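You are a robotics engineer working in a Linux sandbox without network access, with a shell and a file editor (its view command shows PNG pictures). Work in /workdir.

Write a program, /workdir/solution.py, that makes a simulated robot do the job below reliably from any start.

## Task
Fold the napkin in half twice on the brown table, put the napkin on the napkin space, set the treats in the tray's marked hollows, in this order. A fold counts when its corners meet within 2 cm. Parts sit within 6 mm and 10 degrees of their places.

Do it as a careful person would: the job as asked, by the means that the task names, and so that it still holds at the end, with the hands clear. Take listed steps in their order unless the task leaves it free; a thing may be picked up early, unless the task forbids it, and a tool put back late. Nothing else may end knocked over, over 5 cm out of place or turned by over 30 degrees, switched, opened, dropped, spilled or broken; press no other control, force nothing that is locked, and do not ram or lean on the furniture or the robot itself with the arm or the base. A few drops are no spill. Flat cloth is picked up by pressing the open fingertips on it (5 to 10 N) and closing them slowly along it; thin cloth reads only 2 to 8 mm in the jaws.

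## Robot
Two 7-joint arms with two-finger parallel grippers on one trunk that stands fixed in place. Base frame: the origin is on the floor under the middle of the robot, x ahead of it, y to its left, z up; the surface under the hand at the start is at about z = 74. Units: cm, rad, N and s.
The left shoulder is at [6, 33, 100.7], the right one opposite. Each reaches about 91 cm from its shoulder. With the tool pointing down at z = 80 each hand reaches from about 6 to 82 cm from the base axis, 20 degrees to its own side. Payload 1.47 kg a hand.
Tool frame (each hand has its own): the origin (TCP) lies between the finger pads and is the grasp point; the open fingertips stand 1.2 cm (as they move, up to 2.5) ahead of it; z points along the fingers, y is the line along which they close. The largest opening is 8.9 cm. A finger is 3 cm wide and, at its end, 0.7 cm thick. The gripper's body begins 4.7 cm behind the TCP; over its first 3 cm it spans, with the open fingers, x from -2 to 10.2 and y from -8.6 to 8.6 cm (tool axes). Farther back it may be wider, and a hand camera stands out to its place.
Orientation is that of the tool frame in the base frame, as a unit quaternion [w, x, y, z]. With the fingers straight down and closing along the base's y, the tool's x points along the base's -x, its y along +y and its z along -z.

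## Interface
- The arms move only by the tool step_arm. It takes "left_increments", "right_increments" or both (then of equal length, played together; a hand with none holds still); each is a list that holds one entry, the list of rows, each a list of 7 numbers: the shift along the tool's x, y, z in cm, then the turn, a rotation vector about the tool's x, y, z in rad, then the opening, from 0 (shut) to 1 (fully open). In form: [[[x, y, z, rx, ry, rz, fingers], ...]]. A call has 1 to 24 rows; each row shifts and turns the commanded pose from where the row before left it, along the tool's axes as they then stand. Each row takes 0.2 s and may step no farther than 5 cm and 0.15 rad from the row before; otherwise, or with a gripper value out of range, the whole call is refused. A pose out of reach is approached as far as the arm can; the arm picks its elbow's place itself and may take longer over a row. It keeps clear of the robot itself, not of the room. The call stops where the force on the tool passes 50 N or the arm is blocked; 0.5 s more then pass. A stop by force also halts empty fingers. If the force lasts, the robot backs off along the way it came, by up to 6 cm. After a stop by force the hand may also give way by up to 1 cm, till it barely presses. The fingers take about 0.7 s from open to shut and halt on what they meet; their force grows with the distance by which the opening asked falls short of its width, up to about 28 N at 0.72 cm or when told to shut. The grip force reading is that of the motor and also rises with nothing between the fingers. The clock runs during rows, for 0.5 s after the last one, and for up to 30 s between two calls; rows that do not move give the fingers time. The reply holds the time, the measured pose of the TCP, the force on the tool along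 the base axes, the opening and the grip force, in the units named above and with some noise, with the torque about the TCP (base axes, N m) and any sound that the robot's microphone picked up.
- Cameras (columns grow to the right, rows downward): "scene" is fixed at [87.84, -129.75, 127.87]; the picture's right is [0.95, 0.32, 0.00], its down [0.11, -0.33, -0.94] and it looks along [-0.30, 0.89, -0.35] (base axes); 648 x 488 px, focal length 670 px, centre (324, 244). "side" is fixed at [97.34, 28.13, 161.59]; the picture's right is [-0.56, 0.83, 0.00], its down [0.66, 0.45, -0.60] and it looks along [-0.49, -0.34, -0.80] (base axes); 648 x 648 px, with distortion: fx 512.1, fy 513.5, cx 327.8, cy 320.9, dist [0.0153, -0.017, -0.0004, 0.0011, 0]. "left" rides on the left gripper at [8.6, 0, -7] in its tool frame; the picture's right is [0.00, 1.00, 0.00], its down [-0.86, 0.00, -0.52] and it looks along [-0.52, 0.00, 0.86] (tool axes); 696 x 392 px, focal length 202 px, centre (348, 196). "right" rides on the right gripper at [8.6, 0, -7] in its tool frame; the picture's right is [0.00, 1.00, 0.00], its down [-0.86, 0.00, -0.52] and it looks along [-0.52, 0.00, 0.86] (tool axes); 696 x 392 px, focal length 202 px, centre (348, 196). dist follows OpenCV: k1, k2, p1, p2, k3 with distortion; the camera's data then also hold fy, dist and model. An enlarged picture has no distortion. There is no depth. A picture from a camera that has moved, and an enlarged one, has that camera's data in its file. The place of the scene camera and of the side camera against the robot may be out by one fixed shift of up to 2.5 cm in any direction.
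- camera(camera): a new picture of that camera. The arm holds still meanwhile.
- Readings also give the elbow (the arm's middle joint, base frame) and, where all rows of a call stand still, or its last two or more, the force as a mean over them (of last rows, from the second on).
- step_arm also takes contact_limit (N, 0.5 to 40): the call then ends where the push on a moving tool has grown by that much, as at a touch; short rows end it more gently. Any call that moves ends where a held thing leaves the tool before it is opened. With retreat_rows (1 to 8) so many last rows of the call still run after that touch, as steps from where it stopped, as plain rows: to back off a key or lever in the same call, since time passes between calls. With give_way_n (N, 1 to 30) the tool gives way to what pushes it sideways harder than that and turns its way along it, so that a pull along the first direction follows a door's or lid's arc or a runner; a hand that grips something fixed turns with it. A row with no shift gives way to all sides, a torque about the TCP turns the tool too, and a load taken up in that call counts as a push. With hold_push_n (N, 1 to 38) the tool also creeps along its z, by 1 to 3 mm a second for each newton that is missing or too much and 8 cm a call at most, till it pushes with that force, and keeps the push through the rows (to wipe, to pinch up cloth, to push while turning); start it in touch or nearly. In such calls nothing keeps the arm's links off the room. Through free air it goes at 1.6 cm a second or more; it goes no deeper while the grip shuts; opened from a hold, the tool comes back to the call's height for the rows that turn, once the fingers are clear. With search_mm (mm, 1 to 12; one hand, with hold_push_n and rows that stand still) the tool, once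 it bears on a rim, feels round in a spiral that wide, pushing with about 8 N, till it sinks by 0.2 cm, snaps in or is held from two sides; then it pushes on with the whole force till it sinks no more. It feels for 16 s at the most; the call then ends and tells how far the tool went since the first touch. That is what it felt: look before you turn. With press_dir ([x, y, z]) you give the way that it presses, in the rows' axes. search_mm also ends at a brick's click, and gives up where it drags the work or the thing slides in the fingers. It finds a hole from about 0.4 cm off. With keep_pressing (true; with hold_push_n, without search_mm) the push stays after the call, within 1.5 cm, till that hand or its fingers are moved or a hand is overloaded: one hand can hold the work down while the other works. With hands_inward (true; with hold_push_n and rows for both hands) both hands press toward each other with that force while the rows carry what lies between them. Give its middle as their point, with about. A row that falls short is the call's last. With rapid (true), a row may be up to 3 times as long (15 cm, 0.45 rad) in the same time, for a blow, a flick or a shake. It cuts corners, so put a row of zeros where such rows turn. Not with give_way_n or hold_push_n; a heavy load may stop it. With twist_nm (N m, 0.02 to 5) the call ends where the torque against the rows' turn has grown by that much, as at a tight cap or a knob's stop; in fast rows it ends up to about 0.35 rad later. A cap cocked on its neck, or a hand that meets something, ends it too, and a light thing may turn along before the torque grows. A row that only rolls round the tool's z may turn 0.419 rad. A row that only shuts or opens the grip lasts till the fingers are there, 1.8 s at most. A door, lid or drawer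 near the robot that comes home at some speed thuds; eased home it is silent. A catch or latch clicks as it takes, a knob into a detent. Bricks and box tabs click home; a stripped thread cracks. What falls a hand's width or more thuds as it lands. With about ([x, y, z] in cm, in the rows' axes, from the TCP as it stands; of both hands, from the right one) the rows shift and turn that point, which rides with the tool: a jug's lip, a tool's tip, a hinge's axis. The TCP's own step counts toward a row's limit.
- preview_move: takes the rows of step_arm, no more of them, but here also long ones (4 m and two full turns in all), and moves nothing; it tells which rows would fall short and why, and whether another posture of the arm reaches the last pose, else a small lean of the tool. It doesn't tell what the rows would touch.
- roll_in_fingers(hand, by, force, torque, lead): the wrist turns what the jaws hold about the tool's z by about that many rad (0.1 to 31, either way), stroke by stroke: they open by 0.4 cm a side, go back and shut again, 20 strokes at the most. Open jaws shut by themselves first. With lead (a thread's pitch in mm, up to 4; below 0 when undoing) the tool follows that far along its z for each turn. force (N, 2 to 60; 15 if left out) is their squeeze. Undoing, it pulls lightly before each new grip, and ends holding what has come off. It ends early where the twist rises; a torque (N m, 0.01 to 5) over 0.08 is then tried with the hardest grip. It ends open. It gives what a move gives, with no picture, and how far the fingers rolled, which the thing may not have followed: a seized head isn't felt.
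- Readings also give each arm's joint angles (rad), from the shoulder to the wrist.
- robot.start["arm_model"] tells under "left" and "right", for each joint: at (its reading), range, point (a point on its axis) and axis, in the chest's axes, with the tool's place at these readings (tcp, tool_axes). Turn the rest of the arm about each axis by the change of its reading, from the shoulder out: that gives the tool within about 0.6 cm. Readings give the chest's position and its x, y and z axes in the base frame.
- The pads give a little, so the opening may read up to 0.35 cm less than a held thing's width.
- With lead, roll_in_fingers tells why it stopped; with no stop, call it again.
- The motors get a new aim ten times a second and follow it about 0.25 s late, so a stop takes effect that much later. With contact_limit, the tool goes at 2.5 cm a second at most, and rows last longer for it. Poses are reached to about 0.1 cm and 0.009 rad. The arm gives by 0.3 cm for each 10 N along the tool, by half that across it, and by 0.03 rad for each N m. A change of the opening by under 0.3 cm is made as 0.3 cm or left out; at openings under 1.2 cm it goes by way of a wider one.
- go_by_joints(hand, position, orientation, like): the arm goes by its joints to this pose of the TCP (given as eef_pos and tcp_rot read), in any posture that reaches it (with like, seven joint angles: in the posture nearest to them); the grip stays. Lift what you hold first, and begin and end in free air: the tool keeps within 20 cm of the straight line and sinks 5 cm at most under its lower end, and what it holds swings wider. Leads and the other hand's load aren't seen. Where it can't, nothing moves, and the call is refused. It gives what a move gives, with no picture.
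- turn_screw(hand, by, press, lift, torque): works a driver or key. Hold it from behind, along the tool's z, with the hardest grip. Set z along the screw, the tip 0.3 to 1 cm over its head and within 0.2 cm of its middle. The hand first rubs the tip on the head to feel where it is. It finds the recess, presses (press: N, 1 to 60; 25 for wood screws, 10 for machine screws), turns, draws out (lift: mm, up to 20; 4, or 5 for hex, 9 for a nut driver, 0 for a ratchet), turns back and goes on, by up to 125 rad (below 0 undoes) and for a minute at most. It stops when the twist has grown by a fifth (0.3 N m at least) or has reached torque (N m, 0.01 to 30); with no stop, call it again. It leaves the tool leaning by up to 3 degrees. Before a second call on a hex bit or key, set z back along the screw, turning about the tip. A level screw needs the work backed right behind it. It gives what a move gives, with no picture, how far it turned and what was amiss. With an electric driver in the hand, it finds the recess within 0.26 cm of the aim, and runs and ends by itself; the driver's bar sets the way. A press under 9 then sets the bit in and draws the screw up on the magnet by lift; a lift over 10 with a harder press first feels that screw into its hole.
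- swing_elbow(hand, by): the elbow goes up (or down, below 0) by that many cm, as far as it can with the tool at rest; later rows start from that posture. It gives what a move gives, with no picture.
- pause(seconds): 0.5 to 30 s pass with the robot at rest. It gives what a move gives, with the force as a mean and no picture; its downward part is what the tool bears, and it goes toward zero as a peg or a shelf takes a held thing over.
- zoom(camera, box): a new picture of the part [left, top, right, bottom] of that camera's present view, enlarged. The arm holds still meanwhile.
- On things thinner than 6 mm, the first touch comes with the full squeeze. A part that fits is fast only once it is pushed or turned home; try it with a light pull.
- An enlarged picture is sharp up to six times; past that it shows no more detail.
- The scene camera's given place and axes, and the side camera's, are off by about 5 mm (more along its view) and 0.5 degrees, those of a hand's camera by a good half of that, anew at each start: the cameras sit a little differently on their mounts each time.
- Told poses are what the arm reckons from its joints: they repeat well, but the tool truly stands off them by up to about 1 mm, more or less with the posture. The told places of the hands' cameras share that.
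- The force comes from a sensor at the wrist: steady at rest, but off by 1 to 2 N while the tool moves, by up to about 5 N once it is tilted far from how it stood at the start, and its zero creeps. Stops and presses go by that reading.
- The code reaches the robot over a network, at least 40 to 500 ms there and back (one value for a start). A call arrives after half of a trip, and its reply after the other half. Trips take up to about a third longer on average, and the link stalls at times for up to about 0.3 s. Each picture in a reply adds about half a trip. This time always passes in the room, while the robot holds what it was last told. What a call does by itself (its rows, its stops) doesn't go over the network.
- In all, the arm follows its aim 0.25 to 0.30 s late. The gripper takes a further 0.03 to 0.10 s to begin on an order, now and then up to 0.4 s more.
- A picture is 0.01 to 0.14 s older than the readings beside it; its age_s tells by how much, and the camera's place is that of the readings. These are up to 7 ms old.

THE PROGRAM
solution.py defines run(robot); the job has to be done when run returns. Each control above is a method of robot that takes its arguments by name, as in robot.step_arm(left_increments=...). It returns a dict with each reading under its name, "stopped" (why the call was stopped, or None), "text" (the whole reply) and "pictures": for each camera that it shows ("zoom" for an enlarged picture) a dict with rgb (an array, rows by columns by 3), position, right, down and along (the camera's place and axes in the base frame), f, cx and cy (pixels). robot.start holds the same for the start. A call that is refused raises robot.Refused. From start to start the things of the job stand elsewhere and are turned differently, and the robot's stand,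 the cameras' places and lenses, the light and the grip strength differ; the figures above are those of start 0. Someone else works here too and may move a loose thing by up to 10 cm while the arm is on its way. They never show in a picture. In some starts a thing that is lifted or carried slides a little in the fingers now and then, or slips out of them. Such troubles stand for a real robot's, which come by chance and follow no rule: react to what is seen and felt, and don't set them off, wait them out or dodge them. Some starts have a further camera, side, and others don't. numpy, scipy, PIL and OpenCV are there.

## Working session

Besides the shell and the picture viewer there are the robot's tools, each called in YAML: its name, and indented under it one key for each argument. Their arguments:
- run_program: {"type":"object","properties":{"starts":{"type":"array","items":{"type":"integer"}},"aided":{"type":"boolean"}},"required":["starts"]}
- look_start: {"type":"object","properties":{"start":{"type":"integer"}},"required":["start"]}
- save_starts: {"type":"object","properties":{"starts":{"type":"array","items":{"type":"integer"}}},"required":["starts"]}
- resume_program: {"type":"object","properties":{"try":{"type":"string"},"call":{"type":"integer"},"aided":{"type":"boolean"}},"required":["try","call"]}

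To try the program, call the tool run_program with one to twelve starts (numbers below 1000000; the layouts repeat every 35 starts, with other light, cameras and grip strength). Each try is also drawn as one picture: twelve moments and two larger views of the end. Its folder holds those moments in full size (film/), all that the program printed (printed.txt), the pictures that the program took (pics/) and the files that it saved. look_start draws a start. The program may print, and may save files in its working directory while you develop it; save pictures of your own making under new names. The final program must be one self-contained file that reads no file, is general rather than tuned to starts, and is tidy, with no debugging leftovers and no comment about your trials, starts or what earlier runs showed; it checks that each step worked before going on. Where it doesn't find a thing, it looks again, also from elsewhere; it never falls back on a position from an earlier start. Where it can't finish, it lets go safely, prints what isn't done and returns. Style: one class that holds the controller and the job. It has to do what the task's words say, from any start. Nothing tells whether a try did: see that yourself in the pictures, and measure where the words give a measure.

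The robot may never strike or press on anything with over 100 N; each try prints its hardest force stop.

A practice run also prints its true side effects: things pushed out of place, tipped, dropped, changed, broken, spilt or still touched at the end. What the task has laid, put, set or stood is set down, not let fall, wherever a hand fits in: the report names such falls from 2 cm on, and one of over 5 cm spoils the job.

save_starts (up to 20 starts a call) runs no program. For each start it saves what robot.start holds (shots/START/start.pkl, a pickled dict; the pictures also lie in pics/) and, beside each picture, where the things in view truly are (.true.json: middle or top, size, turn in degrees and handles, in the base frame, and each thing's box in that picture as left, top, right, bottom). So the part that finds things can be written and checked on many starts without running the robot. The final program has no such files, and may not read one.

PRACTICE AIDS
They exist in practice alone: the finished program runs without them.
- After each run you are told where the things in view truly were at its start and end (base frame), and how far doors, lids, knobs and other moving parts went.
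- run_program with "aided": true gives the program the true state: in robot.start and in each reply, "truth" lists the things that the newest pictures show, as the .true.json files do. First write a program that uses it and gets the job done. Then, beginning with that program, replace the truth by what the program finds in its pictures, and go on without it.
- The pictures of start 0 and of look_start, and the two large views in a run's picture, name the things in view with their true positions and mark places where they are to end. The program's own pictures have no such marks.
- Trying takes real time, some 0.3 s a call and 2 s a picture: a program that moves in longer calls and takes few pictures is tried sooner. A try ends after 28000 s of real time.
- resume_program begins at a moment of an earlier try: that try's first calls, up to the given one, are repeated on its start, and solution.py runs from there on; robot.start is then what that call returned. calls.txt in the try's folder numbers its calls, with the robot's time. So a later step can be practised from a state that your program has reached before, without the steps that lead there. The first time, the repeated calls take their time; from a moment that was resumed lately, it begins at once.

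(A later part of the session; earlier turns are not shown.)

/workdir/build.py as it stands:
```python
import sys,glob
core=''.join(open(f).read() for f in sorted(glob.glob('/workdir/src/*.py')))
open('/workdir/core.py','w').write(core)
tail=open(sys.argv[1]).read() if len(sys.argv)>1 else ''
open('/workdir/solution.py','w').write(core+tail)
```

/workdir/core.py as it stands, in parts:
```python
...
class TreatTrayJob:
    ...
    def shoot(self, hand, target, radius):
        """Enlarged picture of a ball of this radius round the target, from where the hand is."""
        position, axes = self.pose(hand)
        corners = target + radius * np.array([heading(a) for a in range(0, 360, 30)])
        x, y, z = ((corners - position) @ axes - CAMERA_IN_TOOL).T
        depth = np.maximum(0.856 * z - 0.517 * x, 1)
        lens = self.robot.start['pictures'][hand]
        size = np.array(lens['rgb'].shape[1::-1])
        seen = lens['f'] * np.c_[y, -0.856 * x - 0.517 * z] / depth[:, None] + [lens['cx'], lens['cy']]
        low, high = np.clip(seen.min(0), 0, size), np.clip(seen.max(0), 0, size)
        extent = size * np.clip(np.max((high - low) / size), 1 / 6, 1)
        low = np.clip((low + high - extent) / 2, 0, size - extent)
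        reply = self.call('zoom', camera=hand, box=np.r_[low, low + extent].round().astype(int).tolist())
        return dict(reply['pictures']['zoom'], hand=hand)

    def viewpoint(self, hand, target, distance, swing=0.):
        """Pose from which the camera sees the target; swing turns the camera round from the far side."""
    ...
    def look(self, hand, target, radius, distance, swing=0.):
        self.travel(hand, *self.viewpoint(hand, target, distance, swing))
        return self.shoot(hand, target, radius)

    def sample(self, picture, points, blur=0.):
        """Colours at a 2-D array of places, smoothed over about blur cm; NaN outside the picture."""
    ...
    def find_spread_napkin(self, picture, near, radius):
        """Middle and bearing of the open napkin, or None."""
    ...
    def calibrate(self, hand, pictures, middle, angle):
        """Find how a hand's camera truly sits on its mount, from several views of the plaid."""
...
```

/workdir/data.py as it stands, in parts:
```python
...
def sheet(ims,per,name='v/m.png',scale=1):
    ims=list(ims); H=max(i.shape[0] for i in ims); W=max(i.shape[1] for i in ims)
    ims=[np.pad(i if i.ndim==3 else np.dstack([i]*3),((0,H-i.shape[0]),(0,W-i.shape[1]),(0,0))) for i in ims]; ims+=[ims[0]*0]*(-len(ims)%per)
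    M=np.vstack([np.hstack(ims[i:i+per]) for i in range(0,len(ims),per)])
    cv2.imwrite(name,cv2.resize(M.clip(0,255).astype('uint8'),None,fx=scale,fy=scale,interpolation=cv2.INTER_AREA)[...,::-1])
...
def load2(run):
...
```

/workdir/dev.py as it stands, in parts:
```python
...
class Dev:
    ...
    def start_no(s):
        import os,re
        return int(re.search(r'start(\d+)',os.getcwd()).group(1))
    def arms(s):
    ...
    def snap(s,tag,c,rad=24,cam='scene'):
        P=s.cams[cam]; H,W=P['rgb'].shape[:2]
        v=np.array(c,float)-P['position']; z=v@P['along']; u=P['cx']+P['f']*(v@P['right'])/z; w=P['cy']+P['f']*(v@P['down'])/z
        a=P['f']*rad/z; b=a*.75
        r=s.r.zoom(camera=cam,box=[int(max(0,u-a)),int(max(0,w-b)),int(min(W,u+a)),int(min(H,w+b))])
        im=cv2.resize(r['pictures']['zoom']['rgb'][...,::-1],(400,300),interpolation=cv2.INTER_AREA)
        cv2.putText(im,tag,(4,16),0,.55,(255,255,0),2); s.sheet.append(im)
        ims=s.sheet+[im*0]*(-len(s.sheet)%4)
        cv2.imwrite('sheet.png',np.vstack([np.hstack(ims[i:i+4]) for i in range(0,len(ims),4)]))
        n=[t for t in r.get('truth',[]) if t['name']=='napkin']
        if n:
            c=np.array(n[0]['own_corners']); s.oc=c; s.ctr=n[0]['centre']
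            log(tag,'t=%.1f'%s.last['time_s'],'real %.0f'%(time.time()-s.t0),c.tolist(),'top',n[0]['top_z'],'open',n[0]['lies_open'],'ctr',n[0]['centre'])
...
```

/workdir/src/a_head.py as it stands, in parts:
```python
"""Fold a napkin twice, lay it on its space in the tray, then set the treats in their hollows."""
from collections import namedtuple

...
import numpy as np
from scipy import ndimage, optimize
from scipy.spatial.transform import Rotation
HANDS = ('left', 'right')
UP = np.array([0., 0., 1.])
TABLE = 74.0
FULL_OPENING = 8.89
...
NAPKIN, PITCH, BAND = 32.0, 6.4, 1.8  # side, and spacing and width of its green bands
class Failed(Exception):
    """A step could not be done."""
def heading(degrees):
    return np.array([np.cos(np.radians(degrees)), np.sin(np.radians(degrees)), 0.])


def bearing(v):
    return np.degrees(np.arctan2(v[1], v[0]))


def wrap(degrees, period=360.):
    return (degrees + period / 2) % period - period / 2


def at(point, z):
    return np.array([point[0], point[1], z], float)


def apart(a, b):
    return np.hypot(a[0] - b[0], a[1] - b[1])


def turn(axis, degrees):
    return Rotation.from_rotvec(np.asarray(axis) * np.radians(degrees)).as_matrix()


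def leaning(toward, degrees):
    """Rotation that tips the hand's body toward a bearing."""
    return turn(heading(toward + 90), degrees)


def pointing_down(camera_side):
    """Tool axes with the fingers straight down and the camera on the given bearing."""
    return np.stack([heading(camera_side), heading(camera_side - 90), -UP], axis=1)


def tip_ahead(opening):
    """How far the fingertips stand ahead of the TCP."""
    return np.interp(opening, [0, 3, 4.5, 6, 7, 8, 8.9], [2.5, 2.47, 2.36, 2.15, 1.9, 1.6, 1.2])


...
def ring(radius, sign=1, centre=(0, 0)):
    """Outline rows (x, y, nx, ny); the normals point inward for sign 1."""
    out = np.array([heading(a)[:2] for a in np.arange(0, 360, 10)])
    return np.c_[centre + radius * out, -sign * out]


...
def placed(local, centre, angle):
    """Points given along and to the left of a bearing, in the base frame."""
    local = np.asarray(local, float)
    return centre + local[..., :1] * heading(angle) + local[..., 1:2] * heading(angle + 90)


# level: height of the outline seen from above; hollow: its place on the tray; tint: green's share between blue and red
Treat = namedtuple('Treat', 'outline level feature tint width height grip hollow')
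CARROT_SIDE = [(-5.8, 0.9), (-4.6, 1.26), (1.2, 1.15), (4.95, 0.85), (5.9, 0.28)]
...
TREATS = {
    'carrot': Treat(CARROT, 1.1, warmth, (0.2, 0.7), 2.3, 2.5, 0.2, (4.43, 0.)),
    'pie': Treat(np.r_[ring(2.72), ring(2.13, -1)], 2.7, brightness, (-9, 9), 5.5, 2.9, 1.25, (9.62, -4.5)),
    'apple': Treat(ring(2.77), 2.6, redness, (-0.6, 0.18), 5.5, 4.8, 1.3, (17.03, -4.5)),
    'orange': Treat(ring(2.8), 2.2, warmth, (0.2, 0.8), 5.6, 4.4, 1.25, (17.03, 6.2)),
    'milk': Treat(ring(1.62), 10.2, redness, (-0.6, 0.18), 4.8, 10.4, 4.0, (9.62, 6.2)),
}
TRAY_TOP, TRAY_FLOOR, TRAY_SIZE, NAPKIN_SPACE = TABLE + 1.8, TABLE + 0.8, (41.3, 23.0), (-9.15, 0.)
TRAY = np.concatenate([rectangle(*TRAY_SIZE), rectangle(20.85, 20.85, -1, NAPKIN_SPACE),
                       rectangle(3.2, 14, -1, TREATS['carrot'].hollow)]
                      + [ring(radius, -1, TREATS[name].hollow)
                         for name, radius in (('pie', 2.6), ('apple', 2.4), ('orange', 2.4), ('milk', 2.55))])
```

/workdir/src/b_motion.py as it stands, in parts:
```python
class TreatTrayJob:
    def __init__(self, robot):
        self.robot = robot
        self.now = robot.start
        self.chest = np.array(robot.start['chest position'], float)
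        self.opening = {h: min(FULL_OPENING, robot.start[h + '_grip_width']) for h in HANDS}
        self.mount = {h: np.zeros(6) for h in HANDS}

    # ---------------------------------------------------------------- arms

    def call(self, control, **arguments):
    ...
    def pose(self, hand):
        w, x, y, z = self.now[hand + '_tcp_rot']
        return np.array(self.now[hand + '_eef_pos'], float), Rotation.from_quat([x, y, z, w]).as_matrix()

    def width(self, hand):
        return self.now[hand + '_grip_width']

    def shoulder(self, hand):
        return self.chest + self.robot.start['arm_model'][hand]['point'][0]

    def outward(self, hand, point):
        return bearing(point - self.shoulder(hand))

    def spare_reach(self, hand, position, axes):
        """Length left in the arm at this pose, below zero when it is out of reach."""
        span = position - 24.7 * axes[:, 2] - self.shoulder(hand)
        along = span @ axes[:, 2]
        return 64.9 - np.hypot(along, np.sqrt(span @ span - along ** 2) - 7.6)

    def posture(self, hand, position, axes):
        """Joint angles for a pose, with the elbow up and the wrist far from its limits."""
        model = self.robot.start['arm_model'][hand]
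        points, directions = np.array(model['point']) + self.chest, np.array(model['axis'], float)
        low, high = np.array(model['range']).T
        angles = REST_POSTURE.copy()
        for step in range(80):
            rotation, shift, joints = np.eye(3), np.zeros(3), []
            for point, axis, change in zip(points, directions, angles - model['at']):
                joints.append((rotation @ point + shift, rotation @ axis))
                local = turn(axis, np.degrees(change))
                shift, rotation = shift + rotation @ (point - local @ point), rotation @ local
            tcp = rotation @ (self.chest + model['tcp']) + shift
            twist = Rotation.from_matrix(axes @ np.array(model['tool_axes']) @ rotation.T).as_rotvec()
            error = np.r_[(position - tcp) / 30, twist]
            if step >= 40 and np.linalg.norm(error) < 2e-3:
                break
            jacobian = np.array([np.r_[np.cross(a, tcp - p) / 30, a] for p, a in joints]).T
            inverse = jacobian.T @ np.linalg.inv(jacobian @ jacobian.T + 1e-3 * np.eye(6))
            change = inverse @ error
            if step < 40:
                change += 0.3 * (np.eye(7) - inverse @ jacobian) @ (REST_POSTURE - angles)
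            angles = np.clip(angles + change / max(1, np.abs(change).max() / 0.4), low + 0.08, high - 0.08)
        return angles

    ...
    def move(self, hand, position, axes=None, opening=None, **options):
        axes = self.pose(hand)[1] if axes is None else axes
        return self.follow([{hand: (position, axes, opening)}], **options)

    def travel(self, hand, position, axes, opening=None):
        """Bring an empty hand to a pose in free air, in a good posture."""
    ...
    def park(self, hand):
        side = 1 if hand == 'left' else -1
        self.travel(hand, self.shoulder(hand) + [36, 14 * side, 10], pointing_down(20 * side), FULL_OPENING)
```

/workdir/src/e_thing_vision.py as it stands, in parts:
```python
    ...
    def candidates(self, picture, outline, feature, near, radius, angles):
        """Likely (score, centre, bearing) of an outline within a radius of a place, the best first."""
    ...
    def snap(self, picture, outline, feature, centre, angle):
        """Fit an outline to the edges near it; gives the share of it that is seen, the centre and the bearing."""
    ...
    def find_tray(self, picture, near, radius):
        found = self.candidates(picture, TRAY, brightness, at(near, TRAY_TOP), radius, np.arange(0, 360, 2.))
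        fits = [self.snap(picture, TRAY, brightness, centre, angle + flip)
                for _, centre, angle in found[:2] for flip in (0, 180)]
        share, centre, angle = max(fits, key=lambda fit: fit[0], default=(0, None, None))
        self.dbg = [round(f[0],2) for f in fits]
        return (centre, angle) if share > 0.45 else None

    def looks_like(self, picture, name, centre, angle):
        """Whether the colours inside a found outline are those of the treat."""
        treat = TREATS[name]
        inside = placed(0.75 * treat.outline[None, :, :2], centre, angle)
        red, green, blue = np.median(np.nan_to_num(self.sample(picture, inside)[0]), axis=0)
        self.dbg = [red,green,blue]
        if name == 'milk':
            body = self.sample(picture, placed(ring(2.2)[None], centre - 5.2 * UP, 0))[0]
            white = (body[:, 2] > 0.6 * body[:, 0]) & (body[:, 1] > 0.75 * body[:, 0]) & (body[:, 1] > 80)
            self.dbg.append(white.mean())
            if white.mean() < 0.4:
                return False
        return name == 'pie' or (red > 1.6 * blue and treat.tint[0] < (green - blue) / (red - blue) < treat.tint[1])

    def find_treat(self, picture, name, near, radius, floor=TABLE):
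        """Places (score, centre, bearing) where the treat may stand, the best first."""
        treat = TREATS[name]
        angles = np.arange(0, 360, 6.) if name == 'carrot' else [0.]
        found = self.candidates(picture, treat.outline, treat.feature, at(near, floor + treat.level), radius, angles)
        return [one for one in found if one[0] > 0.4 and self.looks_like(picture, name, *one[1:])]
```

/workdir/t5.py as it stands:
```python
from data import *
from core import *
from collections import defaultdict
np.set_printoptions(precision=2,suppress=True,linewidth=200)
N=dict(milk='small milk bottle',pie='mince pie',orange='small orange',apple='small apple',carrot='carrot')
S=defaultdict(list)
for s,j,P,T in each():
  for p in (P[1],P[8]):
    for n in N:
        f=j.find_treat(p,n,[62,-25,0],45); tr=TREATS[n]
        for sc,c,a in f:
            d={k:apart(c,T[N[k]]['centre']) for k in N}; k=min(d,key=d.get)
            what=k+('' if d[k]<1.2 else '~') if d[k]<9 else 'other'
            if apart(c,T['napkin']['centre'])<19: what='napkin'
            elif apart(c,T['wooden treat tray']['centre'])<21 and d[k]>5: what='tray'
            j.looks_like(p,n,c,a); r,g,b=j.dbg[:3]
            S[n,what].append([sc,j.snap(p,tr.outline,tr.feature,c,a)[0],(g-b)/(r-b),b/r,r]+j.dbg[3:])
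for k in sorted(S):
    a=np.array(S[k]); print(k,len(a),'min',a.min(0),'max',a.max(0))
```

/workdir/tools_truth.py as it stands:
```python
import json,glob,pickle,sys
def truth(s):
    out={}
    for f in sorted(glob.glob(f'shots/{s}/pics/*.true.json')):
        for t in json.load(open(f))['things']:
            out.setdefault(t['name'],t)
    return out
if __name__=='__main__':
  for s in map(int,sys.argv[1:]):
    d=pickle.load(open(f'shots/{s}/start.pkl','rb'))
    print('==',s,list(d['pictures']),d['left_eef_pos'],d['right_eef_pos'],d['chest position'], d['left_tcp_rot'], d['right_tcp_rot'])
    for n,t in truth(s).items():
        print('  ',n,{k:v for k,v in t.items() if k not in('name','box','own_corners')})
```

```bash
cd /workdir && python - <<'E'
s=open('src/e_thing_vision.py').read()
s=s.replace("        self.dbg = [round(f[0],2) for f in fits]\n","").replace("share > 0.45 else","share > 0.55 else")
a=s.index('    def looks_like')
s=s[:a]+'''    def looks_like(self, picture, name, centre, angle):
        """Whether the colours within a found outline are those of the treat."""
        treat = TREATS[name]
        if name == 'pie':
            return True
        if name == 'milk':
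            red, green, blue = self.sample(picture, placed(ring(2.2)[None], centre - 5.2 * UP, 0))[0].T
            if np.mean((blue > 0.6 * red) & (green > 0.75 * red) & (green > 80)) < 0.55:
                return False
        inside = placed(np.array([0.35, 0.55, 0.75])[:, None, None] * treat.outline[:, :2], centre, angle)
        red, green, blue = self.sample(picture, inside).T
        tint = (green - blue) / np.maximum(red - blue, 1)
        return np.mean((red > 2.2 * blue) & (treat.tint[0] < tint) & (tint < treat.tint[1])) > 0.55

    def find_treat(self, picture, name, near, radius, floor=TABLE):
        """Places (score, centre, bearing) where the treat may stand, the best first."""
        treat = TREATS[name]
        angles = np.arange(0, 360, 6.) if name == 'carrot' else [0.]
        found = self.candidates(picture, treat.outline, treat.feature, at(near, floor + treat.level), radius, angles)
        return [one for one in found if one[0] > treat.least and self.looks_like(picture, name, *one[1:])]

    def measure_treat(self, picture, name, near, radius, floor=TABLE):
        """Exact (centre, bearing) of a treat in a picture from close above, or None."""
        treat = TREATS[name]
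        for _, centre, angle in self.find_treat(picture, name, near, radius, floor)[:3]:
            share, centre, angle = self.snap(picture, treat.outline, treat.feature, centre, angle)
            if share > 0.6:
                return centre, angle
        return None

    def on_tray(self, point, margin=0.):
        centre, angle = self.tray
        return all(abs((point - centre) @ heading(angle + 90 * n)) < TRAY_SIZE[n] / 2 + margin for n in (0, 1))

    def note_treats(self, picture, near, napkin=None):
        """Enter the treats that a wide view shows on the bare table."""
        for name in set(TREATS) - self.seated:
            found = [one for one in self.find_treat(picture, name, near, 45) if not self.on_tray(one[1])]
            if napkin is not None:
                middle, angle = napkin
                found = [one for one in found
                         if max(abs((one[1] - middle) @ heading(angle + side)) for side in (0, 90)) > NAPKIN / 2]
            if found and found[0][0] > self.certainty.get(name, 0):
                self.certainty[name], self.treats[name] = found[0][0], found[0][1:]

'''
open('src/e_thing_vision.py','w').write(s)
s=open('src/a_head.py').read()
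s=s.replace("'outline level feature tint width","'outline level feature least tint width")
s=s.replace("warmth, (0.2, 0.7)","warmth, 0.7, (0.2, 0.6)").replace("brightness, (-9, 9)","brightness, 0.55, None").replace("2.6, redness, (","2.6, redness, 0.5, (").replace("2.2, warmth, (","2.2, warmth, 0.6, (").replace("10.2, redness, (","10.2, redness, 0.6, (")
s=s.replace("import ndimage, optimize","import ndimage, optimize")
s+='''

def in_hand_boxes(opening):
    """The room that a hand takes, as (lowest, highest) corners in the tool's axes."""
    return np.array([((-1.5, -opening / 2 - 1.0, -1), (1.5, opening / 2 + 1.0, 2.5)),
                     ((-2, -opening / 2 - 2.5, -4), (2, opening / 2 + 2.5, -1)),
                     ((-2, -8.6, -11), (2, 8.6, -4)),
                     ((2, -3, -13), (10.5, 3, -4.7)),
                     ((-4.5, -6.5, -26), (4.5, 6.5, -7.7))])


def surface(name, centre, angle):
    """Points on the sides and top of a treat whose outline lies at this place."""
    treat = TREATS[name]
    sections = {'milk': [(1.48, 2), (1.48, 4), (1.48, 6), (1.15, 8), (1, 10.4)]}.get(
        name, [(1, treat.level), (0.6, treat.height)])
    return np.concatenate([placed(size * treat.outline[::2, :2], centre + (z - treat.level) * UP, angle)
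                           for size, z in sections])


def clearance(position, axes, opening, obstacles):
    local = ((obstacles - position) @ axes)[:, None]
    low, high = in_hand_boxes(opening).transpose(1, 0, 2)
    return np.linalg.norm(np.maximum(np.maximum(low - local, local - high), 0), axis=2).min(initial=99)

'''
open('src/a_head.py','w').write(s)
s=open('src/b_motion.py').read()
s=s.replace("""        self.mount = {h: np.zeros(6) for h in HANDS}
""","""        self.mount = {h: np.zeros(6) for h in HANDS}
        self.tray = None
        self.treats, self.certainty, self.seated = {}, {}, set()
""")
s=s.replace('''    def posture(''','''    def can_reach(self, hand, position, axes, spare=1.):
        wrist = position - 24.7 * axes[:, 2]
        return self.spare_reach(hand, position, axes) > spare and apart(wrist, self.shoulder(hand)) > 27

    def posture(''')
open('src/b_motion.py','w').write(s)
E
cat > src/f_survey.py <<'E'
    # ---------------------------------------------------------- looking round

    def survey(self):
        """Find the napkin, the tray and the treats, and calibrate both hand cameras on the napkin."""
        self.park('right')
        for x, y in (52, 22), (45, 40), (62, 5), (45, -5):
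            left_view = self.look('left', np.array([x, y, TABLE]), 30, 56)
            napkin = self.find_spread_napkin(left_view, (x, y), 28)
            if napkin:
                break
        else:
            raise Failed('I cannot find the napkin')
        for hand in HANDS:
            if hand == 'right':
                self.park('left')
            for attempt in range(3):
                middle, angle = napkin
                sideways = heading(self.outward(hand, middle) + 90)
                views = []
                for shift, distance, swing in (-7, 42, -90), (0, 30, 0), (7, 42, 90), (-8, 48, 20):
                    self.travel(hand, *self.viewpoint(hand, middle + shift * sideways, distance + 2 * attempt, swing))
                    views.append(self.shoot(hand, middle, 19))
                if self.calibrate(hand, views, middle, angle):
                    break
                napkin = self.find_spread_napkin(self.look(hand, middle, 30, 50), middle, 15) or napkin
        for x, y in (52, -25), (45, -45), (45, -5), (65, -25):
            right_view = self.look('right', np.array([x, y, TABLE]), 30, 56)
            self.tray = self.find_tray(right_view, (x, y), 32)
            if self.tray:
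                break
        else:
            raise Failed('I cannot find the tray')
        self.note_treats(right_view, (x + 10, y), napkin)
        self.note_treats(self.look('right', np.array([70, -8, TABLE]), 30, 52), (66, -8), napkin)
        return napkin

    def update_tray(self):
        for distance, swing in (46, 0), (54, 40), (54, -40):
            tray = self.find_tray(self.look('right', self.tray[0], 26, distance, swing), self.tray[0], 16)
            if tray:
                self.take_tray(tray)
                return
        raise Failed('I cannot find the tray any more')

    def take_tray(self, tray):
        self.tray = tray
        for name in self.seated:
            self.treats[name] = self.hollow(name, TRAY_FLOOR + TREATS[name].level), tray[1] + 90

    def hollow(self, name, z):
        return at(placed(TREATS[name].hollow, *self.tray), z)

    def obstacles(self, but=None):
        return np.concatenate([np.zeros((0, 3))] + [surface(name, *place) for name, place in self.treats.items()
                                                    if name != but])

E
cat > src/h_treats.py <<'E'
    # ---------------------------------------------------------------- treats

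    def locate(self, name):
        """Look at a treat from straight above, hunting for it if it is not where it was last seen."""
        spots = [None, (70, -25), (62, -48), (66, 0), (45, -25), (45, 10)]
        for spot in spots:
            if spot is not None:
                self.treats.pop(name, None)
                self.certainty.pop(name, None)
                view = self.look('right', at(spot, TABLE), 30, 52)
                self.note_treats(view, spot)
                astray = [one for one in self.find_treat(view, name, spot, 30, TRAY_TOP) if self.on_tray(one[1])]
                if name not in self.treats and astray:
                    self.treats[name] = astray[0][1:]
            for _ in range(3):
                if name not in self.treats:
                    break
                near = self.treats[name][0]
                floor = self.floor_under(name, near)
                view = self.look('right', at(near, floor + TREATS[name].level), 14, 28)
                found = self.measure_treat(view, name, near, 13, floor)
                if not found:
                    break
                self.treats[name], self.certainty[name] = found, 1
                if apart(found[0], near) < 2.5 and floor == self.floor_under(name, found[0]):
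                    return found
        raise Failed('I cannot find it')

    def floor_under(self, name, point):
        if not self.on_tray(point):
            return TABLE
        in_space = (point - self.tray[0]) @ heading(self.tray[1]) < 1.3
        return TRAY_FLOOR + 0.5 if in_space or apart(point, self.hollow(name, 0)) < 1 else TRAY_TOP

    @staticmethod
    def holding_pose(name, centre, floor, side, lean, roll=0.):
        """Pose of the hand round a treat that stands on a floor, with the camera on the given side."""
        treat = TREATS[name]
        axes = turn(heading(side), roll) @ leaning(side + 180, lean) @ pointing_down(side)
        lowest = np.abs(axes[2]) @ [1.3, treat.width / 2 + 0.5, tip_ahead(treat.width)]
        contact = at(centre, floor + min(treat.level, treat.grip + 1.5))
        return contact + axes[:, 2] * (floor + treat.grip + lowest - contact[2]) / axes[2, 2], axes

    def best_hold(self, name, centre, floor, axis, leans, rolls=(0,)):
        """The (merit, side, lean, roll) that is within reach and keeps the hand farthest from the other treats."""
        out, obstacles = self.outward('right', centre), self.obstacles(name)
        swings = [wrap(axis + k - out) for k in (0, 180)] if name == 'carrot' else range(-120, 121, 10)
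        options = []
        for swing, lean, roll in itertools.product(swings, leans, rolls):
            position, axes = self.holding_pose(name, centre, floor, out + swing, lean, roll)
            if abs(swing) < 160 and all(self.can_reach('right', position + z * UP, axes) for z in (0, 8)):
                room = clearance(position, axes, TREATS[name].width + 2, obstacles)
                merit = min(room, 2.5) - abs(swing) / 200 - abs(lean - 14) / 30 - abs(roll) / 20
                options.append((merit, out + swing, lean, roll))
        return max(options, default=(-9, None, None, None))

    def plan_pick(self, name):
        centre, angle = self.treats[name]
        rolls = (0, -8, 8, -16, 16, -24, 24) if name == 'carrot' else (0,)
        return self.best_hold(name, centre, self.floor_under(name, centre), angle, (8, 14, 20, 26, 32), rolls)

    def holds(self, name):
        return abs(self.width('right') - TREATS[name].width) < 0.7

    def pick(self, name):
        """Take a treat; gives the hand's (side, lean), or None if it has to be tried afresh."""
        treat = TREATS[name]
        centre, angle = self.locate(name)
        floor = self.floor_under(name, centre)
        _, side, lean, roll = self.plan_pick(name)
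        if side is None:
            raise Failed('it is out of reach')
        position, axes = self.holding_pose(name, centre, floor, side, lean, roll)
        wide = treat.width + 2.2
        if not self.travel('right', position + (treat.height - treat.grip + 3) * UP, axes, wide):
            return None
        again = self.measure_treat(self.shoot('right', centre, 7), name, centre, 2, floor)
        if not again or apart(again[0], centre) > 0.7:
            return None
        arrived = self.follow([{'right': (position + z * UP, axes, None)} for z in (2.5, 1.2, 0.4, 0)],
                              step=1.5)
        if arrived:
            self.follow([{'right': (position, axes, w)} for w in treat.width + np.array([1.2, 0.6, 0, -0.5, -1.3, -1.3])])
        if arrived and self.holds(name):
            return side, lean
        self.let_go(wide)
        return None

    def let_go(self, opening):
        position, axes = self.pose('right')
        widths = np.linspace(self.width('right'), opening, 4)[1:]
        self.follow([{'right': (position, axes, w)} for w in (*widths, opening)])
        self.follow([{'right': (position + z * UP, axes, None)} for z in (1, 3, 11)], step=3)

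    def carry(self, name, target, side):
        """Carry the held treat low over whatever is in the way, to above the target pose."""
        start, axes = self.pose('right')
        path = np.linspace(start, target[0], 12)
        others = self.obstacles(name)
        gaps = np.linalg.norm(others[:, None, :2] - path[None, :, :2], axis=2).min(1)
        in_way = (gaps < (8.5 if name == 'carrot' else 6.5)) | ((gaps < 12) & (others[:, 2] > TABLE + 7))
        height = max(TRAY_TOP + 2, others[in_way, 2].max(initial=0) + 1.5) + target[0][2] - TRAY_FLOOR
        swings = [wrap(bearing(a[:, 0]) - self.outward('right', p)) for p, a in ((start, axes), target)]
        lean = np.degrees(np.arcsin(target[1][2, 0]))
        route = [(start + 0.7 * UP, axes), (at(start, height), axes)]
        for share, point in zip(np.linspace(0, 1, 12)[2::3], path[2::3]):
            side = self.outward('right', point) + np.interp(share, (0, 1), swings)
            route.append((at(point, height), leaning(side + 180, lean) @ pointing_down(side)))
        return self.follow([{'right': (*pose, None)} for pose in route], step=2.5)

    def seat(self, name, side, lean):
        """Carry the held treat to its hollow and set it down; True if it went in."""
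        treat = TREATS[name]
        floor = TRAY_TOP if name == 'carrot' else TRAY_FLOOR
        for _ in range(3):
            hollow = self.hollow(name, 0)
            _, side, _, _ = self.best_hold(name, hollow, floor, self.tray[1] + 90, (lean,))
            position, axes = self.holding_pose(name, hollow, floor, side, lean)
            self.carry(name, (position, axes), side)
            if not self.holds(name):
                return False
            view = self.shoot('right', at(hollow, TRAY_TOP), 16)
            share, *tray = self.snap(view, TRAY, brightness, *self.tray)
            self.note('tray', share, tray[0] - self.tray[0], tray[1] - self.tray[1])
            if share > 0.2:
                self.take_tray(tuple(tray))
                break
        position, axes = self.holding_pose(name, self.hollow(name, 0), floor, side, lean)
        self.follow([{'right': (at(position, self.pose('right')[0][2]), axes, None)},
                     {'right': (position + 2.2 * UP, axes, None)}], step=2)
        self.move('right', position - 0.3 * UP, axes, step=0.13, contact_limit=4)
        high = self.pose('right')[0][2] - position[2]
        self.note('down', name, high, self.now['stopped'], self.now['right_ft_force'], self.width('right'))
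        if high > 0.4 and name != 'carrot':
            still = [[[0, 0, 0, 0, 0, 0, self.opening['right'] / FULL_OPENING]] * 3]
            self.call('step_arm', right_increments=still, hold_push_n=6, search_mm=7, press_dir=(-axes[2]).tolist())
            self.note('search', self.pose('right')[0] - position, self.now['text'][:300])
        self.let_go(treat.width + 1.8)
        return True

    def is_seated(self, name):
        centre = self.hollow(name, TRAY_FLOOR + TREATS[name].level)
        view = self.look('right', centre, 14, 28)
        share, *tray = self.snap(view, TRAY, brightness, *self.tray)
        if share > 0.3:
            self.take_tray(tuple(tray))
        found = self.measure_treat(view, name, centre, 3, TRAY_FLOOR)
        self.note('seated', name, share, found and (found[0] - self.hollow(name, 0), wrap(found[1] - self.tray[1] - 90, 180)))
        if found:
            self.treats[name] = found
        return bool(found) and apart(found[0], self.hollow(name, 0)) < 0.45

    def set_treats(self):
        for spot in (70, -35), (68, -8):
            self.certainty = dict.fromkeys(self.certainty, 0.7)
            self.note_treats(self.look('right', at(spot, TABLE), 30, 52), spot)
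        self.update_tray()
        tries = dict.fromkeys(TREATS, 0)
        while waiting := [name for name in TREATS if name not in self.seated and tries[name] < 5]:
            name = max(waiting, key=lambda n: min(self.plan_pick(n)[0], 0.8) if n in self.treats else 0)
            tries[name] += 1
            try:
                hold = self.pick(name)
                self.note('picked', name, hold, self.width('right'))
                if hold and self.seat(name, *hold) and self.is_seated(name):
                    self.seated.add(name)
            except Failed as trouble:
                print(f'The {name}: {trouble}.')
                tries[name] += 2

    def note(self, *a):
        pass

E
sed -i 's/^from collections import namedtuple/import itertools\nfrom collections import namedtuple/' src/a_head.py
cat > exp/devbase.py <<'E'

import pickle,time,traceback,os,re
np.set_printoptions(precision=2,suppress=True,linewidth=200,legacy='1.25')
def fmt(x):
    if isinstance(x,(float,np.floating)): return '%.2f'%x
    if isinstance(x,(tuple,list)): return '('+' '.join(map(fmt,x))+')'
    return str(x).replace('\n',' | ')
TN=dict(milk='small milk bottle',pie='mince pie',orange='small orange',apple='small apple',carrot='carrot',tray='wooden treat tray',napkin='napkin')
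class Dev(TreatTrayJob):
    def __init__(s,robot):
        super().__init__(robot); s.T={}; s.t0=time.time(); s.sheet=[]; s.start_no=int(re.search(r'start(\d+)',os.getcwd()).group(1)); s.eat(robot.start); s.n=0
    def eat(s,r):
        for t in r.get('truth') or []:
            k={v:k for k,v in TN.items()}.get(t['name'])
            if k: s.T[k]=t
    def note(s,*a):
        with open('log.txt','a') as f: print('%d|%.0f'%(s.n,s.now['time_s']),*map(fmt,a),file=f)
    def call(s,c,**k):
        s.n+=1
        try: r=super().call(c,**k)
        except s.robot.Refused as e: s.note('REFUSED',c,str(e)[:200]); raise
        s.eat(r)
        if r.get('stopped') and 'contact_limit' not in k: s.note('STOPPED',c,r['stopped'],r['text'][:200])
        if c=='zoom' and k['camera'] in HANDS:
            with open('cams.txt','a') as f: print(s.n,k['camera'],*s.mount[k['camera']],file=f)
        return r
    def follow(s,w,*a,**k):
        ok=super().follow(w,*a,**k)
        if not ok and not s.now['stopped']: s.note('SHORT',{h:(s.pose(h)[0]-w[-1][h][0]).round(1) for h in w[-1]},s.now['text'][:200])
        return ok
    def snapshot(s,tag,c,rad=24,cam='scene'):
        P=s.robot.start['pictures'][cam]; H,W=P['rgb'].shape[:2]
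        v=np.array(c,float)-P['position']; z=v@P['along']; u=P['cx']+P['f']*(v@P['right'])/z; w=P['cy']+P['f']*(v@P['down'])/z
        a=P['f']*rad/z; b=a*.75
        r=s.call('zoom',camera=cam,box=[int(np.clip(u-a,0,W-20)),int(np.clip(w-b,0,H-20)),int(np.clip(u+a,20,W)),int(np.clip(w+b,20,H))])
        im=cv2.resize(r['pictures']['zoom']['rgb'][...,::-1],(400,300),interpolation=cv2.INTER_AREA)
        cv2.putText(im,tag,(4,16),0,.55,(255,255,0),2); s.sheet.append(im)
        ims=s.sheet+[im*0]*(-len(s.sheet)%4)
        cv2.imwrite('sheet.png',np.vstack([np.hstack(ims[i:i+4]) for i in range(0,len(ims),4)]))
    def report_treats(s):
        out=[]
        if 'tray' not in s.T: return ''
        for n in TREATS:
            t=s.T[n]; h=placed(TREATS[n].hollow,np.array(s.T['tray']['centre']),s.tray[1])
            out.append('%s %.2f z%.1f t%s'%(n[:3],apart(t['centre'],h),t['centre'][2],t['tilt']))
        return ' '.join(out)
def guarded(f):
    def run(robot):
        j=Dev(robot)
        try: f(j)
        except Exception as e:
            j.note(traceback.format_exc()); print('EXC',repr(e)[:100])
    return run
E
cat > exp/treats.py <<'E'

class Dev(Dev):
    def carry(s,name,*a):
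        def rel():
            s.call('zoom',camera='right',box=[198,150,498,320]); p,R=s.pose('right'); return (np.array(s.T[name]['centre'])-p)@R,s.T[name]['tilt'],s.width('right')
        r0=rel(); ok=super().carry(name,*a); s.note('carry',name,ok,r0,rel()); return ok
@guarded
def run(j):
    n=j.survey(); j.note('survey',j.mount,j.tray,j.treats,j.certainty)
    j.set_treats(); j.update_tray(); print(j.report_treats(),'real %.0f'%(time.time()-j.t0))
E
sed -i "s/^tail=.*/tail=open('\/workdir\/exp\/devbase.py').read()+open(sys.argv[1]).read() if len(sys.argv)>1 else ''/" build.py; python build.py exp/treats.py; sed -i 's/j.looks_like(p,n,c,a); r,g,b=j.dbg\[:3\]//; s/,(g-b)\/(r-b),b\/r,r\]+j.dbg\[3:\])/])/' t5.py; python t5.py
```

```text
('apple', 'apple') 13 min [0.59 0.  ] max [0.9  0.94]
('apple', 'napkin') 80 min [0.51 0.  ] max [0.9  0.69]
('carrot', 'carrot') 12 min [0.94 0.83] max [0.98 1.  ]
('carrot', 'carrot~') 2 min [0.73 0.  ] max [0.74 0.38]
('carrot', 'other') 2 min [0.73 0.6 ] max [0.73 0.65]
('milk', 'carrot~') 1 min [0.69 0.  ] max [0.69 0.  ]
('milk', 'milk') 11 min [0.67 0.75] max [0.98 1.  ]
('milk', 'napkin') 1 min [0.83 0.  ] max [0.83 0.  ]
('orange', 'orange') 12 min [0.95 0.94] max [0.99 1.  ]
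('orange', 'pie') 5 min [0.8 1. ] max [0.96 1.  ]
('pie', 'pie') 12 min [0.57 0.75] max [0.96 1.  ]
```

run_program:
  starts: [0,12]
  aided: true

```text
start 0: the program ran to its end; ended at 264 s after 172 calls; force stops 0; side effects: eve pie broken; picture: runs/020_start0/film.png
truly, at the start (base frame, cm): napkin middle [50.6, 17.4, 74.2], its own corners [[34.8, 33.3, 74.0], [34.2, 2.1, 74.0], [66.2, 1.2, 74.1], [66.8, 33.1, 74.0]], 100% lying open; brown table top [66.0, -5.0, 74.0], turned -90.0 degrees; napkin space top [47.1, -22.0, 74.8], turned -94.0 degrees; wooden treat tray middle [46.5, -31.1, 74.9], turned -94.0 degrees; small milk bottle middle [65.8, -58.3, 79.2], turned 145.0 degrees; mince pie middle [78.4, -30.0, 75.4], turned -69.0 degrees; small orange middle [68.8, -30.2, 76.2], turned 134.0 degrees; small apple middle [78.0, -13.7, 76.4], turned -91.0 degrees; carrot middle [64.8, -11.9, 75.1], turned 25.0 degrees
truly, at the end (base frame, cm): napkin middle [50.6, 17.4, 74.2], its own corners [[34.8, 33.3, 74.0], [34.2, 2.1, 74.0], [66.2, 1.2, 74.1], [66.8, 33.1, 74.0]], 100% lying open; brown table top [66.0, -5.0, 74.0], turned -90.0 degrees; napkin space top [47.7, -22.2, 74.8], turned -95.0 degrees; wooden treat tray middle [46.9, -31.3, 74.9], turned -95.0 degrees; small milk bottle middle [52.1, -41.6, 80.0], turned 111.0 degrees; mince pie middle [41.7, -40.4, 76.2], turned -3.0 degrees; small orange middle [51.7, -48.8, 77.0], turned 112.0 degrees; small apple middle [40.9, -47.8, 77.2], turned -130.0 degrees; carrot middle [46.4, -35.6, 75.9], turned 84.0 degrees
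The pie: I cannot find it.
car 0.19 z75.9 t89 pie 0.14 z76.2 t0 app 0.20 z77.2 t0 ora 0.05 z77.0 t0 mil 0.31 z80.0 t0 real 372

start 12: the program ran to its end; ended at 478 s after 280 calls; force stops 0; side effects: none; picture: runs/020_start12/film.png
truly, at the start (base frame, cm): napkin middle [48.8, 35.9, 74.2], its own corners [[31.1, 49.6, 74.0], [34.5, 18.6, 74.0], [66.4, 21.8, 74.1], [62.8, 53.5, 74.0]], 100% lying open; brown table top [66.0, 10.0, 74.0], turned -90.0 degrees; napkin space top [44.3, 1.4, 74.8], turned -89.0 degrees; wooden treat tray middle [44.5, -7.8, 74.9], turned -89.0 degrees; small milk bottle middle [81.0, -2.7, 79.2], turned -122.0 degrees; mince pie middle [78.7, -17.0, 75.4], turned -76.0 degrees; small orange middle [61.8, -37.7, 76.2], turned 35.0 degrees; small apple middle [66.8, -17.0, 76.4], turned 43.0 degrees; carrot middle [67.4, -1.9, 75.1], turned 27.0 degrees
truly, at the end (base frame, cm): napkin middle [48.8, 35.9, 74.2], its own corners [[31.1, 49.6, 74.0], [34.5, 18.6, 74.0], [66.4, 21.8, 74.1], [62.8, 53.5, 74.0]], 100% lying open; brown table top [66.0, 10.0, 74.0], turned -90.0 degrees; napkin space top [42.6, 1.4, 74.8], turned -93.0 degrees; wooden treat tray middle [42.1, -7.8, 74.9], turned -93.0 degrees; small milk bottle middle [44.1, -17.4, 78.3], turned -107.0 degrees; mince pie middle [36.8, -17.0, 76.2], turned -158.0 degrees; small orange middle [47.3, -25.3, 77.4], turned 56.0 degrees; small apple middle [36.7, -24.8, 77.4], turned 63.0 degrees; carrot middle [42.0, -12.2, 75.9], turned 87.0 degrees
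The pie: I cannot find it.
The apple: I cannot find it.
The orange: I cannot find it.
The milk: I cannot find it.
The orange: I cannot find it.
The milk: I cannot find it.
car 0.13 z75.9 t89 pie 0.35 z76.2 t0 app 0.23 z77.4 t61 ora 0.20 z77.4 t57 mil 3.70 z78.3 t83 real 674
```

```bash
cd /workdir && cut -c1-420 runs/020_start*/log.txt
```

```text
26|44 survey {'left': array([ 0.04, -0.03,  0.06,  0.  ,  0.  ,  0.01]), 'right': array([ 0.13, -0.33, -0.69, -0.  , -0.  ,  0.01])} ([ 46.6 -31.   75.8] 266.41) {'orange': (array([ 69. , -30. ,  76.2]), 0.0), 'milk': (array([ 66. , -58. ,  84.2]), 0.0), 'pie': (array([ 78.33, -29.67,  76.7 ]), 0.0), 'carrot': (array([ 65. , -12. ,  75.1]), 114.0), 'apple': (array([ 78.  , -13.33,  76.6 ]), 0.0)} {'orange': 0.9835354
39|66 picked carrot (-64.73 14) 2.36
42|71 carry carrot True ([0.06 0.03 1.89] 89 2.36) ([0.1  0.02 1.94] 88 2.36)
43|71 tray 0.64 [0.01 0.11 0.  ] -0.09
45|77 down carrot -0.10 stopped in row 20 (right hand): the force on the tool changed by as much as was asked; the commanded pose now lies on the row's line, as far along as the tool got (0.10 0.00 0.20) 2.32
50|82 seated carrot 0.95 ([ 0.72  0.16 75.9 ] -0.12)
57|90 picked carrot (-3.74 14) 2.28
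60|92 carry carrot True ([-0.43  0.    2.68] 89 2.28) ([-0.49  0.03  2.71] 90 2.28)
61|92 tray 0.66 [0.03 0.06 0.  ] -0.16
63|98 down carrot -0.11 stopped in row 20 (right hand): the force on the tool changed by as much as was asked; the commanded pose now lies on the row's line, as far along as the tool got (0.10 0.10 0.50) 2.28
68|104 seated carrot 0.95 ([-0.09  0.13 75.9 ] -1.37)
75|116 picked pie (2.52 14) 4.83
78|122 carry pie True ([-0.45  0.05  2.36] 0 4.83) ([-0.36 -0.05  2.29] 1 4.83)
79|122 tray 0.58 [-0.04  0.05  0.  ] -0.18
81|128 down pie 0.09 stopped in row 19 (right hand): the force on the tool changed by as much as was asked; the commanded pose now lies on the row's line, as far along as the tool got (0.00 0.10 0.00) 4.83
86|135 seated pie 0.75 None
97|145 picked pie None 7.71
105|155 picked apple (15.12 14) 5.40
109|162 carry apple True ([-0.17  0.01  1.36] 0 5.40) ([-0.17 -0.01  1.37] 0 5.40)
110|162 tray 0.53 [-0.01  0.01  0.  ] -0.30
112|168 down apple 0.00 stopped in row 20 (right hand): the force on the tool changed by as much as was asked; the commanded pose now lies on the row's line, as far along as the tool got (0.20 0.20 0.10) 5.40
117|174 seated apple 0.62 ([-0.1   0.21 77.4 ] 3.63)
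124|185 picked orange (2.65 14) 5.21
127|190 carry orange True ([-0.07 -0.02  1.65] 0 5.21) ([-0.07  0.03  1.61] 1 5.21)
128|190 tray 0.33 [ 0.11 -0.03  0.  ] -0.01
130|195 down orange 0.14 stopped in row 20 (right hand): the force on the tool changed by as much as was asked; the commanded pose now lies on the row's line, as far along as the tool got (0.50 0.20 0.00) 5.21
135|202 seated orange 0.45 ([ 0.09  0.13 77.  ] 3.66)
142|211 picked milk (-22.85 14) 4.75
145|215 carry milk True ([-0.16  0.    1.45] 0 4.75) ([-0.27  0.03  1.79] 0 4.75)
146|215 tray 0.39 [0.06 0.03 0.  ] 0.16
148|220 down milk 0.48 stopped in row 17 (right hand): the force on the tool changed by as much as was asked; the commanded pose now lies on the row's line, as far along as the tool got (0.20 0.20 -2.10) 4.75
149|238 search [-0.05 -0.71  0.47] time_s: 237.7 | left_eef_pos: [42.09, 46.87, 110.73] | left_tcp_rot: [-0.002, 0.985, 0.174, -0.003] | left_ft_force: [0.0, -0.4, -0.2] | left_mean force: [-0.18, -0.44, -0.16] | left_torque: [0.04, -0.01, -0.01] | left_grip_width: 8.89 | left_finger_force: 0.0 | left_joint angles: [-0.138, -0.304, -0.185, 1.943, -0
154|244 seated milk 0.72 ([-0.24 -0.1  85.  ] 4.50)
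26|46 survey {'left': array([ 0.21, -0.19,  0.55,  0.  , -0.  , -0.  ]), 'right': array([-0.17, -0.12, -0.12, -0.  ,  0.  ,  0.  ])} ([44.64 -7.74 75.8 ] 270.98) {'apple': (array([ 67. , -17. ,  76.6]), 0.0), 'carrot': (array([67.33, -1.67, 75.1 ]), 114.0), 'orange': (array([ 61.67, -37.67,  76.2 ]), 0.0), 'milk': (array([81.  , -2.67, 84.2 ]), 0.0), 'pie': (array([ 78.67, -17.  ,  76.7 ]), 0.0)} {'apple': 0.91953397
39|67 picked carrot (-63.20 14) 2.36
42|71 carry carrot True ([-0.08  0.07  1.76] 89 2.36) ([-0.09  0.03  1.85] 89 2.36)
43|71 tray 0.79 [ 0.01 -0.03  0.  ] 0.03
45|78 down carrot -0.10 stopped in row 20 (right hand): the force on the tool changed by as much as was asked; the commanded pose now lies on the row's line, as far along as the tool got (-0.10 0.00 0.20) 2.36
50|84 seated carrot 0.80 ([ 0.25  0.04 75.9 ] -0.51)
57|96 picked pie (12.46 14) 4.96
60|101 carry pie True ([-0.47  0.08  2.46] 0 4.96) ([-0.18  0.1   2.12] 7 4.92)
61|101 tray 0.20 [ 0.75 -0.17  0.  ] -3.94
63|106 down pie 0.93 stopped in row 13 (right hand): the force on the tool changed by as much as was asked; the commanded pose now lies on the row's line, as far along as the tool got (0.00 0.10 -0.50) 4.92
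64|123 search [0.03 0.42 0.35] time_s: 122.9 | left_eef_pos: [42.02, 47.03, 110.7] | left_tcp_rot: [0.0, 0.985, 0.173, 0.0] | left_ft_force: [-0.7, 0.1, -0.2] | left_mean force: [-0.38, -0.04, -0.13] | left_torque: [-0.02, -0.11, 0.0] | left_grip_width: 8.88 | left_finger_force: 0.0 | left_joint angles: [-0.155, -0.307, -0.176, 1.948, -0.052, 1.
69|130 seated pie 0.27 None
86|155 picked pie (-94.78 14) 4.92
90|162 carry pie True ([-0.08 -0.02  1.81] 0 4.92) ([-0.13  0.01  1.8 ] 0 4.92)
91|162 tray 0.21 [-0.11  0.02  0.  ] -0.29
93|167 down pie 0.54 stopped in row 14 (right hand): the force on the tool changed by as much as was asked; the commanded pose now lies on the row's line, as far along as the tool got (0.20 -0.20 0.00) 4.92
94|185 search [-0.05 -0.57  0.43] time_s: 184.7 | left_eef_pos: [42.01, 47.02, 110.7] | left_tcp_rot: [0.0, 0.985, 0.173, 0.0] | left_ft_force: [0.0, -0.4, 0.0] | left_mean force: [0.01, 0.0, -0.02] | left_torque: [0.06, 0.0, 0.0] | left_grip_width: 8.88 | left_finger_force: 0.0 | left_joint angles: [-0.155, -0.307, -0.176, 1.948, -0.052, 1.497, 0.
99|192 seated pie 0.26 None
124|222 picked apple (16.35 14) 5.32
127|225 carry apple True ([-0.18  0.02  1.38] 0 5.32) ([-0.17 -0.01  1.41] 0 5.32)
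128|225 tray 0.22 [-0.4  -0.02  0.  ] 0.95
130|230 down apple 1.01 stopped in row 13 (right hand): the force on the tool changed by as much as was asked; the commanded pose now lies on the row's line, as far along as the tool got (0.20 -0.20 0.50) 5.32
131|247 search [-0.09 -0.57  0.99] time_s: 246.8 | left_eef_pos: [42.03, 47.04, 110.71] | left_tcp_rot: [0.001, 0.985, 0.173, 0.0] | left_ft_force: [0.0, -0.2, 0.0] | left_mean force: [-0.19, -0.05, 0.01] | left_torque: [0.02, -0.01, 0.0] | left_grip_width: 8.88 | left_finger_force: 0.0 | left_joint angles: [-0.157, -0.307, -0.176, 1.948, -0.052, 1.
136|253 seated apple 0.25 ([-0.18 -0.65 77.4 ] 2.34)
143|262 picked apple (12.95 14) 5.32
146|264 carry apple True ([-0.06 -0.03  1.02] 0 5.32) ([-0.02  0.02  1.03] 0 5.32)
147|264 tray 0.24 [-0.04 -0.01  0.  ] -0.02
149|269 down apple 0.63 stopped in row 14 (right hand): the force on the tool changed by as much as was asked; the commanded pose now lies on the row's line, as far along as the tool got (0.40 -0.20 0.00) 5.32
150|286 search [-0.59  0.01  0.63] time_s: 285.8 | left_eef_pos: [42.02, 47.04, 110.71] | left_tcp_rot: [0.0, 0.985, 0.173, 0.0] | left_ft_force: [-0.3, -0.2, 0.2] | left_mean force: [-0.28, 0.03, 0.24] | left_torque: [0.04, -0.05, 0.0] | left_grip_width: 8.88 | left_finger_force: 0.2 | left_joint angles: [-0.157, -0.307, -0.176, 1.948, -0.052, 1.49
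155|292 seated apple 0.26 ([-2.98 -0.01 77.4 ] 2.36)
180|323 picked orange (-4.71 14) 5.24
183|327 carry orange True ([-0.1  -0.02  1.67] 0 5.24) ([-0.07 -0.02  1.67] 0 5.24)
184|327 tray 0.26 [0.09 0.03 0.  ] -1.06
186|332 down orange 1.16 stopped in row 11 (right hand): the force on the tool changed by as much as was asked; the commanded pose now lies on the row's line, as far along as the tool got (0.60 -0.20 -0.30) 5.24
187|349 search [-0.58  0.22  1.14] time_s: 348.9 | left_eef_pos: [42.0, 47.03, 110.72] | left_tcp_rot: [0.0, 0.985, 0.173, 0.0] | left_ft_force: [0.1, -0.2, -0.1] | left_mean force: [0.0, -0.26, -0.22] | left_torque: [0.04, 0.02, 0.0] | left_grip_width: 8.88 | left_finger_force: 0.0 | left_joint angles: [-0.157, -0.307, -0.176, 1.948, -0.052, 1.496,
192|355 seated orange 0.28 ([-2.75  0.05 77.  ] 3.41)
229|397 picked milk (22.07 26) 4.80
232|401 carry milk True ([-0.25  0.04  1.47] 0 4.80) ([-0.15 -0.04  1.49] 0 4.80)
233|401 tray 0.23 [-0.28 -0.    0.  ] 1.37
235|406 down milk 1.00 stopped in row 13 (right hand): the force on the tool changed by as much as was asked; the commanded pose now lies on the row's line, as far along as the tool got (0.40 -0.20 -1.80) 4.80
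236|423 search [-0.54  0.01  0.96] time_s: 423.2 | left_eef_pos: [42.01, 47.03, 110.72] | left_tcp_rot: [0.0, 0.985, 0.173, 0.0] | left_ft_force: [-0.6, -0.1, -0.2] | left_mean force: [-0.4, -0.28, -0.38] | left_torque: [0.03, -0.1, 0.0] | left_grip_width: 8.88 | left_finger_force: 0.1 | left_joint angles: [-0.157, -0.307, -0.176, 1.948, -0.052, 1.4
240|430 seated milk 0.42 None
```

```bash
cd /workdir && cat >> data.py <<'E'
def pics(run):
    """zoom pictures of a Dev run by call number"""
    j,P,T=load2(run); out={}
    cams=[l.split() for l in open(run+'/cams.txt')]
    P=[p for p in P if p['rgb'].shape[:2]==(392,696)]
    for p,c in zip(P,cams):
        p['hand']=c[1]; j.mount[c[1]]=np.array(c[2:],float); out[int(c[0])]=p
    return j,out
def label(im,t):
    im=np.ascontiguousarray(np.nan_to_num(im).clip(0,255).astype('uint8')); cv2.putText(im,str(t),(4,22),0,.8,(0,255,255),2); return im
E
python - <<'E'
from data import *
j,P=pics('runs/020_start12'); print(list(P))
j0,P0=pics('runs/020_start0'); print(list(P0))
sheet([label(P[k]['rgb'],k) for k in(50,54,58,60,61,69)]+[label(P0[k]['rgb'],k) for k in(76,78,86)],3,scale=.7)
from core import *
for k in (43,50,61,69):
    r=j.find_tray(P[k],[44,-8,0],10); print(k,r,j.candidates(P[k],TRAY,brightness,at([44,-8],TRAY_TOP),10,np.arange(0,360,2.))[:1])
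E
cat runs/020_start12/printed.txt | head; sed -n 55,66p runs/020_start12/calls.txt
```

```text
[4, 6, 8, 10, 12, 16, 18, 20, 22, 24, 26, 28, 30, 32, 34, 37, 40, 42, 43, 50, 52, 55, 58, 60, 61, 69, 71, 73, 75, 77, 79, 81, 84, 87, 90, 91, 99, 101, 103, 105, 107, 109, 111, 113, 115, 117, 119, 122, 125, 127, 128, 136, 138, 141, 144, 146, 147, 155, 157, 159, 161, 163, 165, 167, 169, 171, 173, 175, 178, 181, 183, 184, 192, 194, 196, 198, 200, 202, 204, 206, 208, 210, 212, 214, 216, 218, 220, 222, 224, 227, 230, 232, 233, 240, 242, 244, 246, 248, 250, 252, 254, 256, 258, 260, 262, 264, 266, 268, 270, 272, 274, 276, 278, 280]
[4, 6, 8, 10, 12, 16, 18, 20, 22, 24, 26, 28, 30, 32, 34, 37, 40, 42, 43, 50, 52, 55, 58, 60, 61, 68, 70, 73, 76, 78, 79, 86, 88, 90, 92, 94, 97, 100, 103, 106, 109, 110, 117, 119, 122, 125, 127, 128, 135, 137, 140, 143, 145, 146, 154, 156, 158, 160, 162, 164, 166, 168, 170, 172]
The pie: I cannot find it.
The apple: I cannot find it.
The orange: I cannot find it.
The milk: I cannot find it.
The orange: I cannot find it.
The milk: I cannot find it.
car 0.13 z75.9 t89 pie 0.35 z76.2 t0 app 0.23 z77.4 t61 ora 0.20 z77.4 t57 mil 3.70 z78.3 t83 real 674
55 90.9 s zoom
56 93.5 s step_arm
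57 95.8 s step_arm
58 96.0 s zoom
59 100.9 s step_arm
60 101.1 s zoom
61 101.3 s zoom
62 102.4 s step_arm
63 105.7 s step_arm
64 122.9 s step_arm
65 125.2 s step_arm
66 126.9 s step_armTraceback (most recent call last):
  File "<stdin>", line 4, in <module>
KeyError: 54
```

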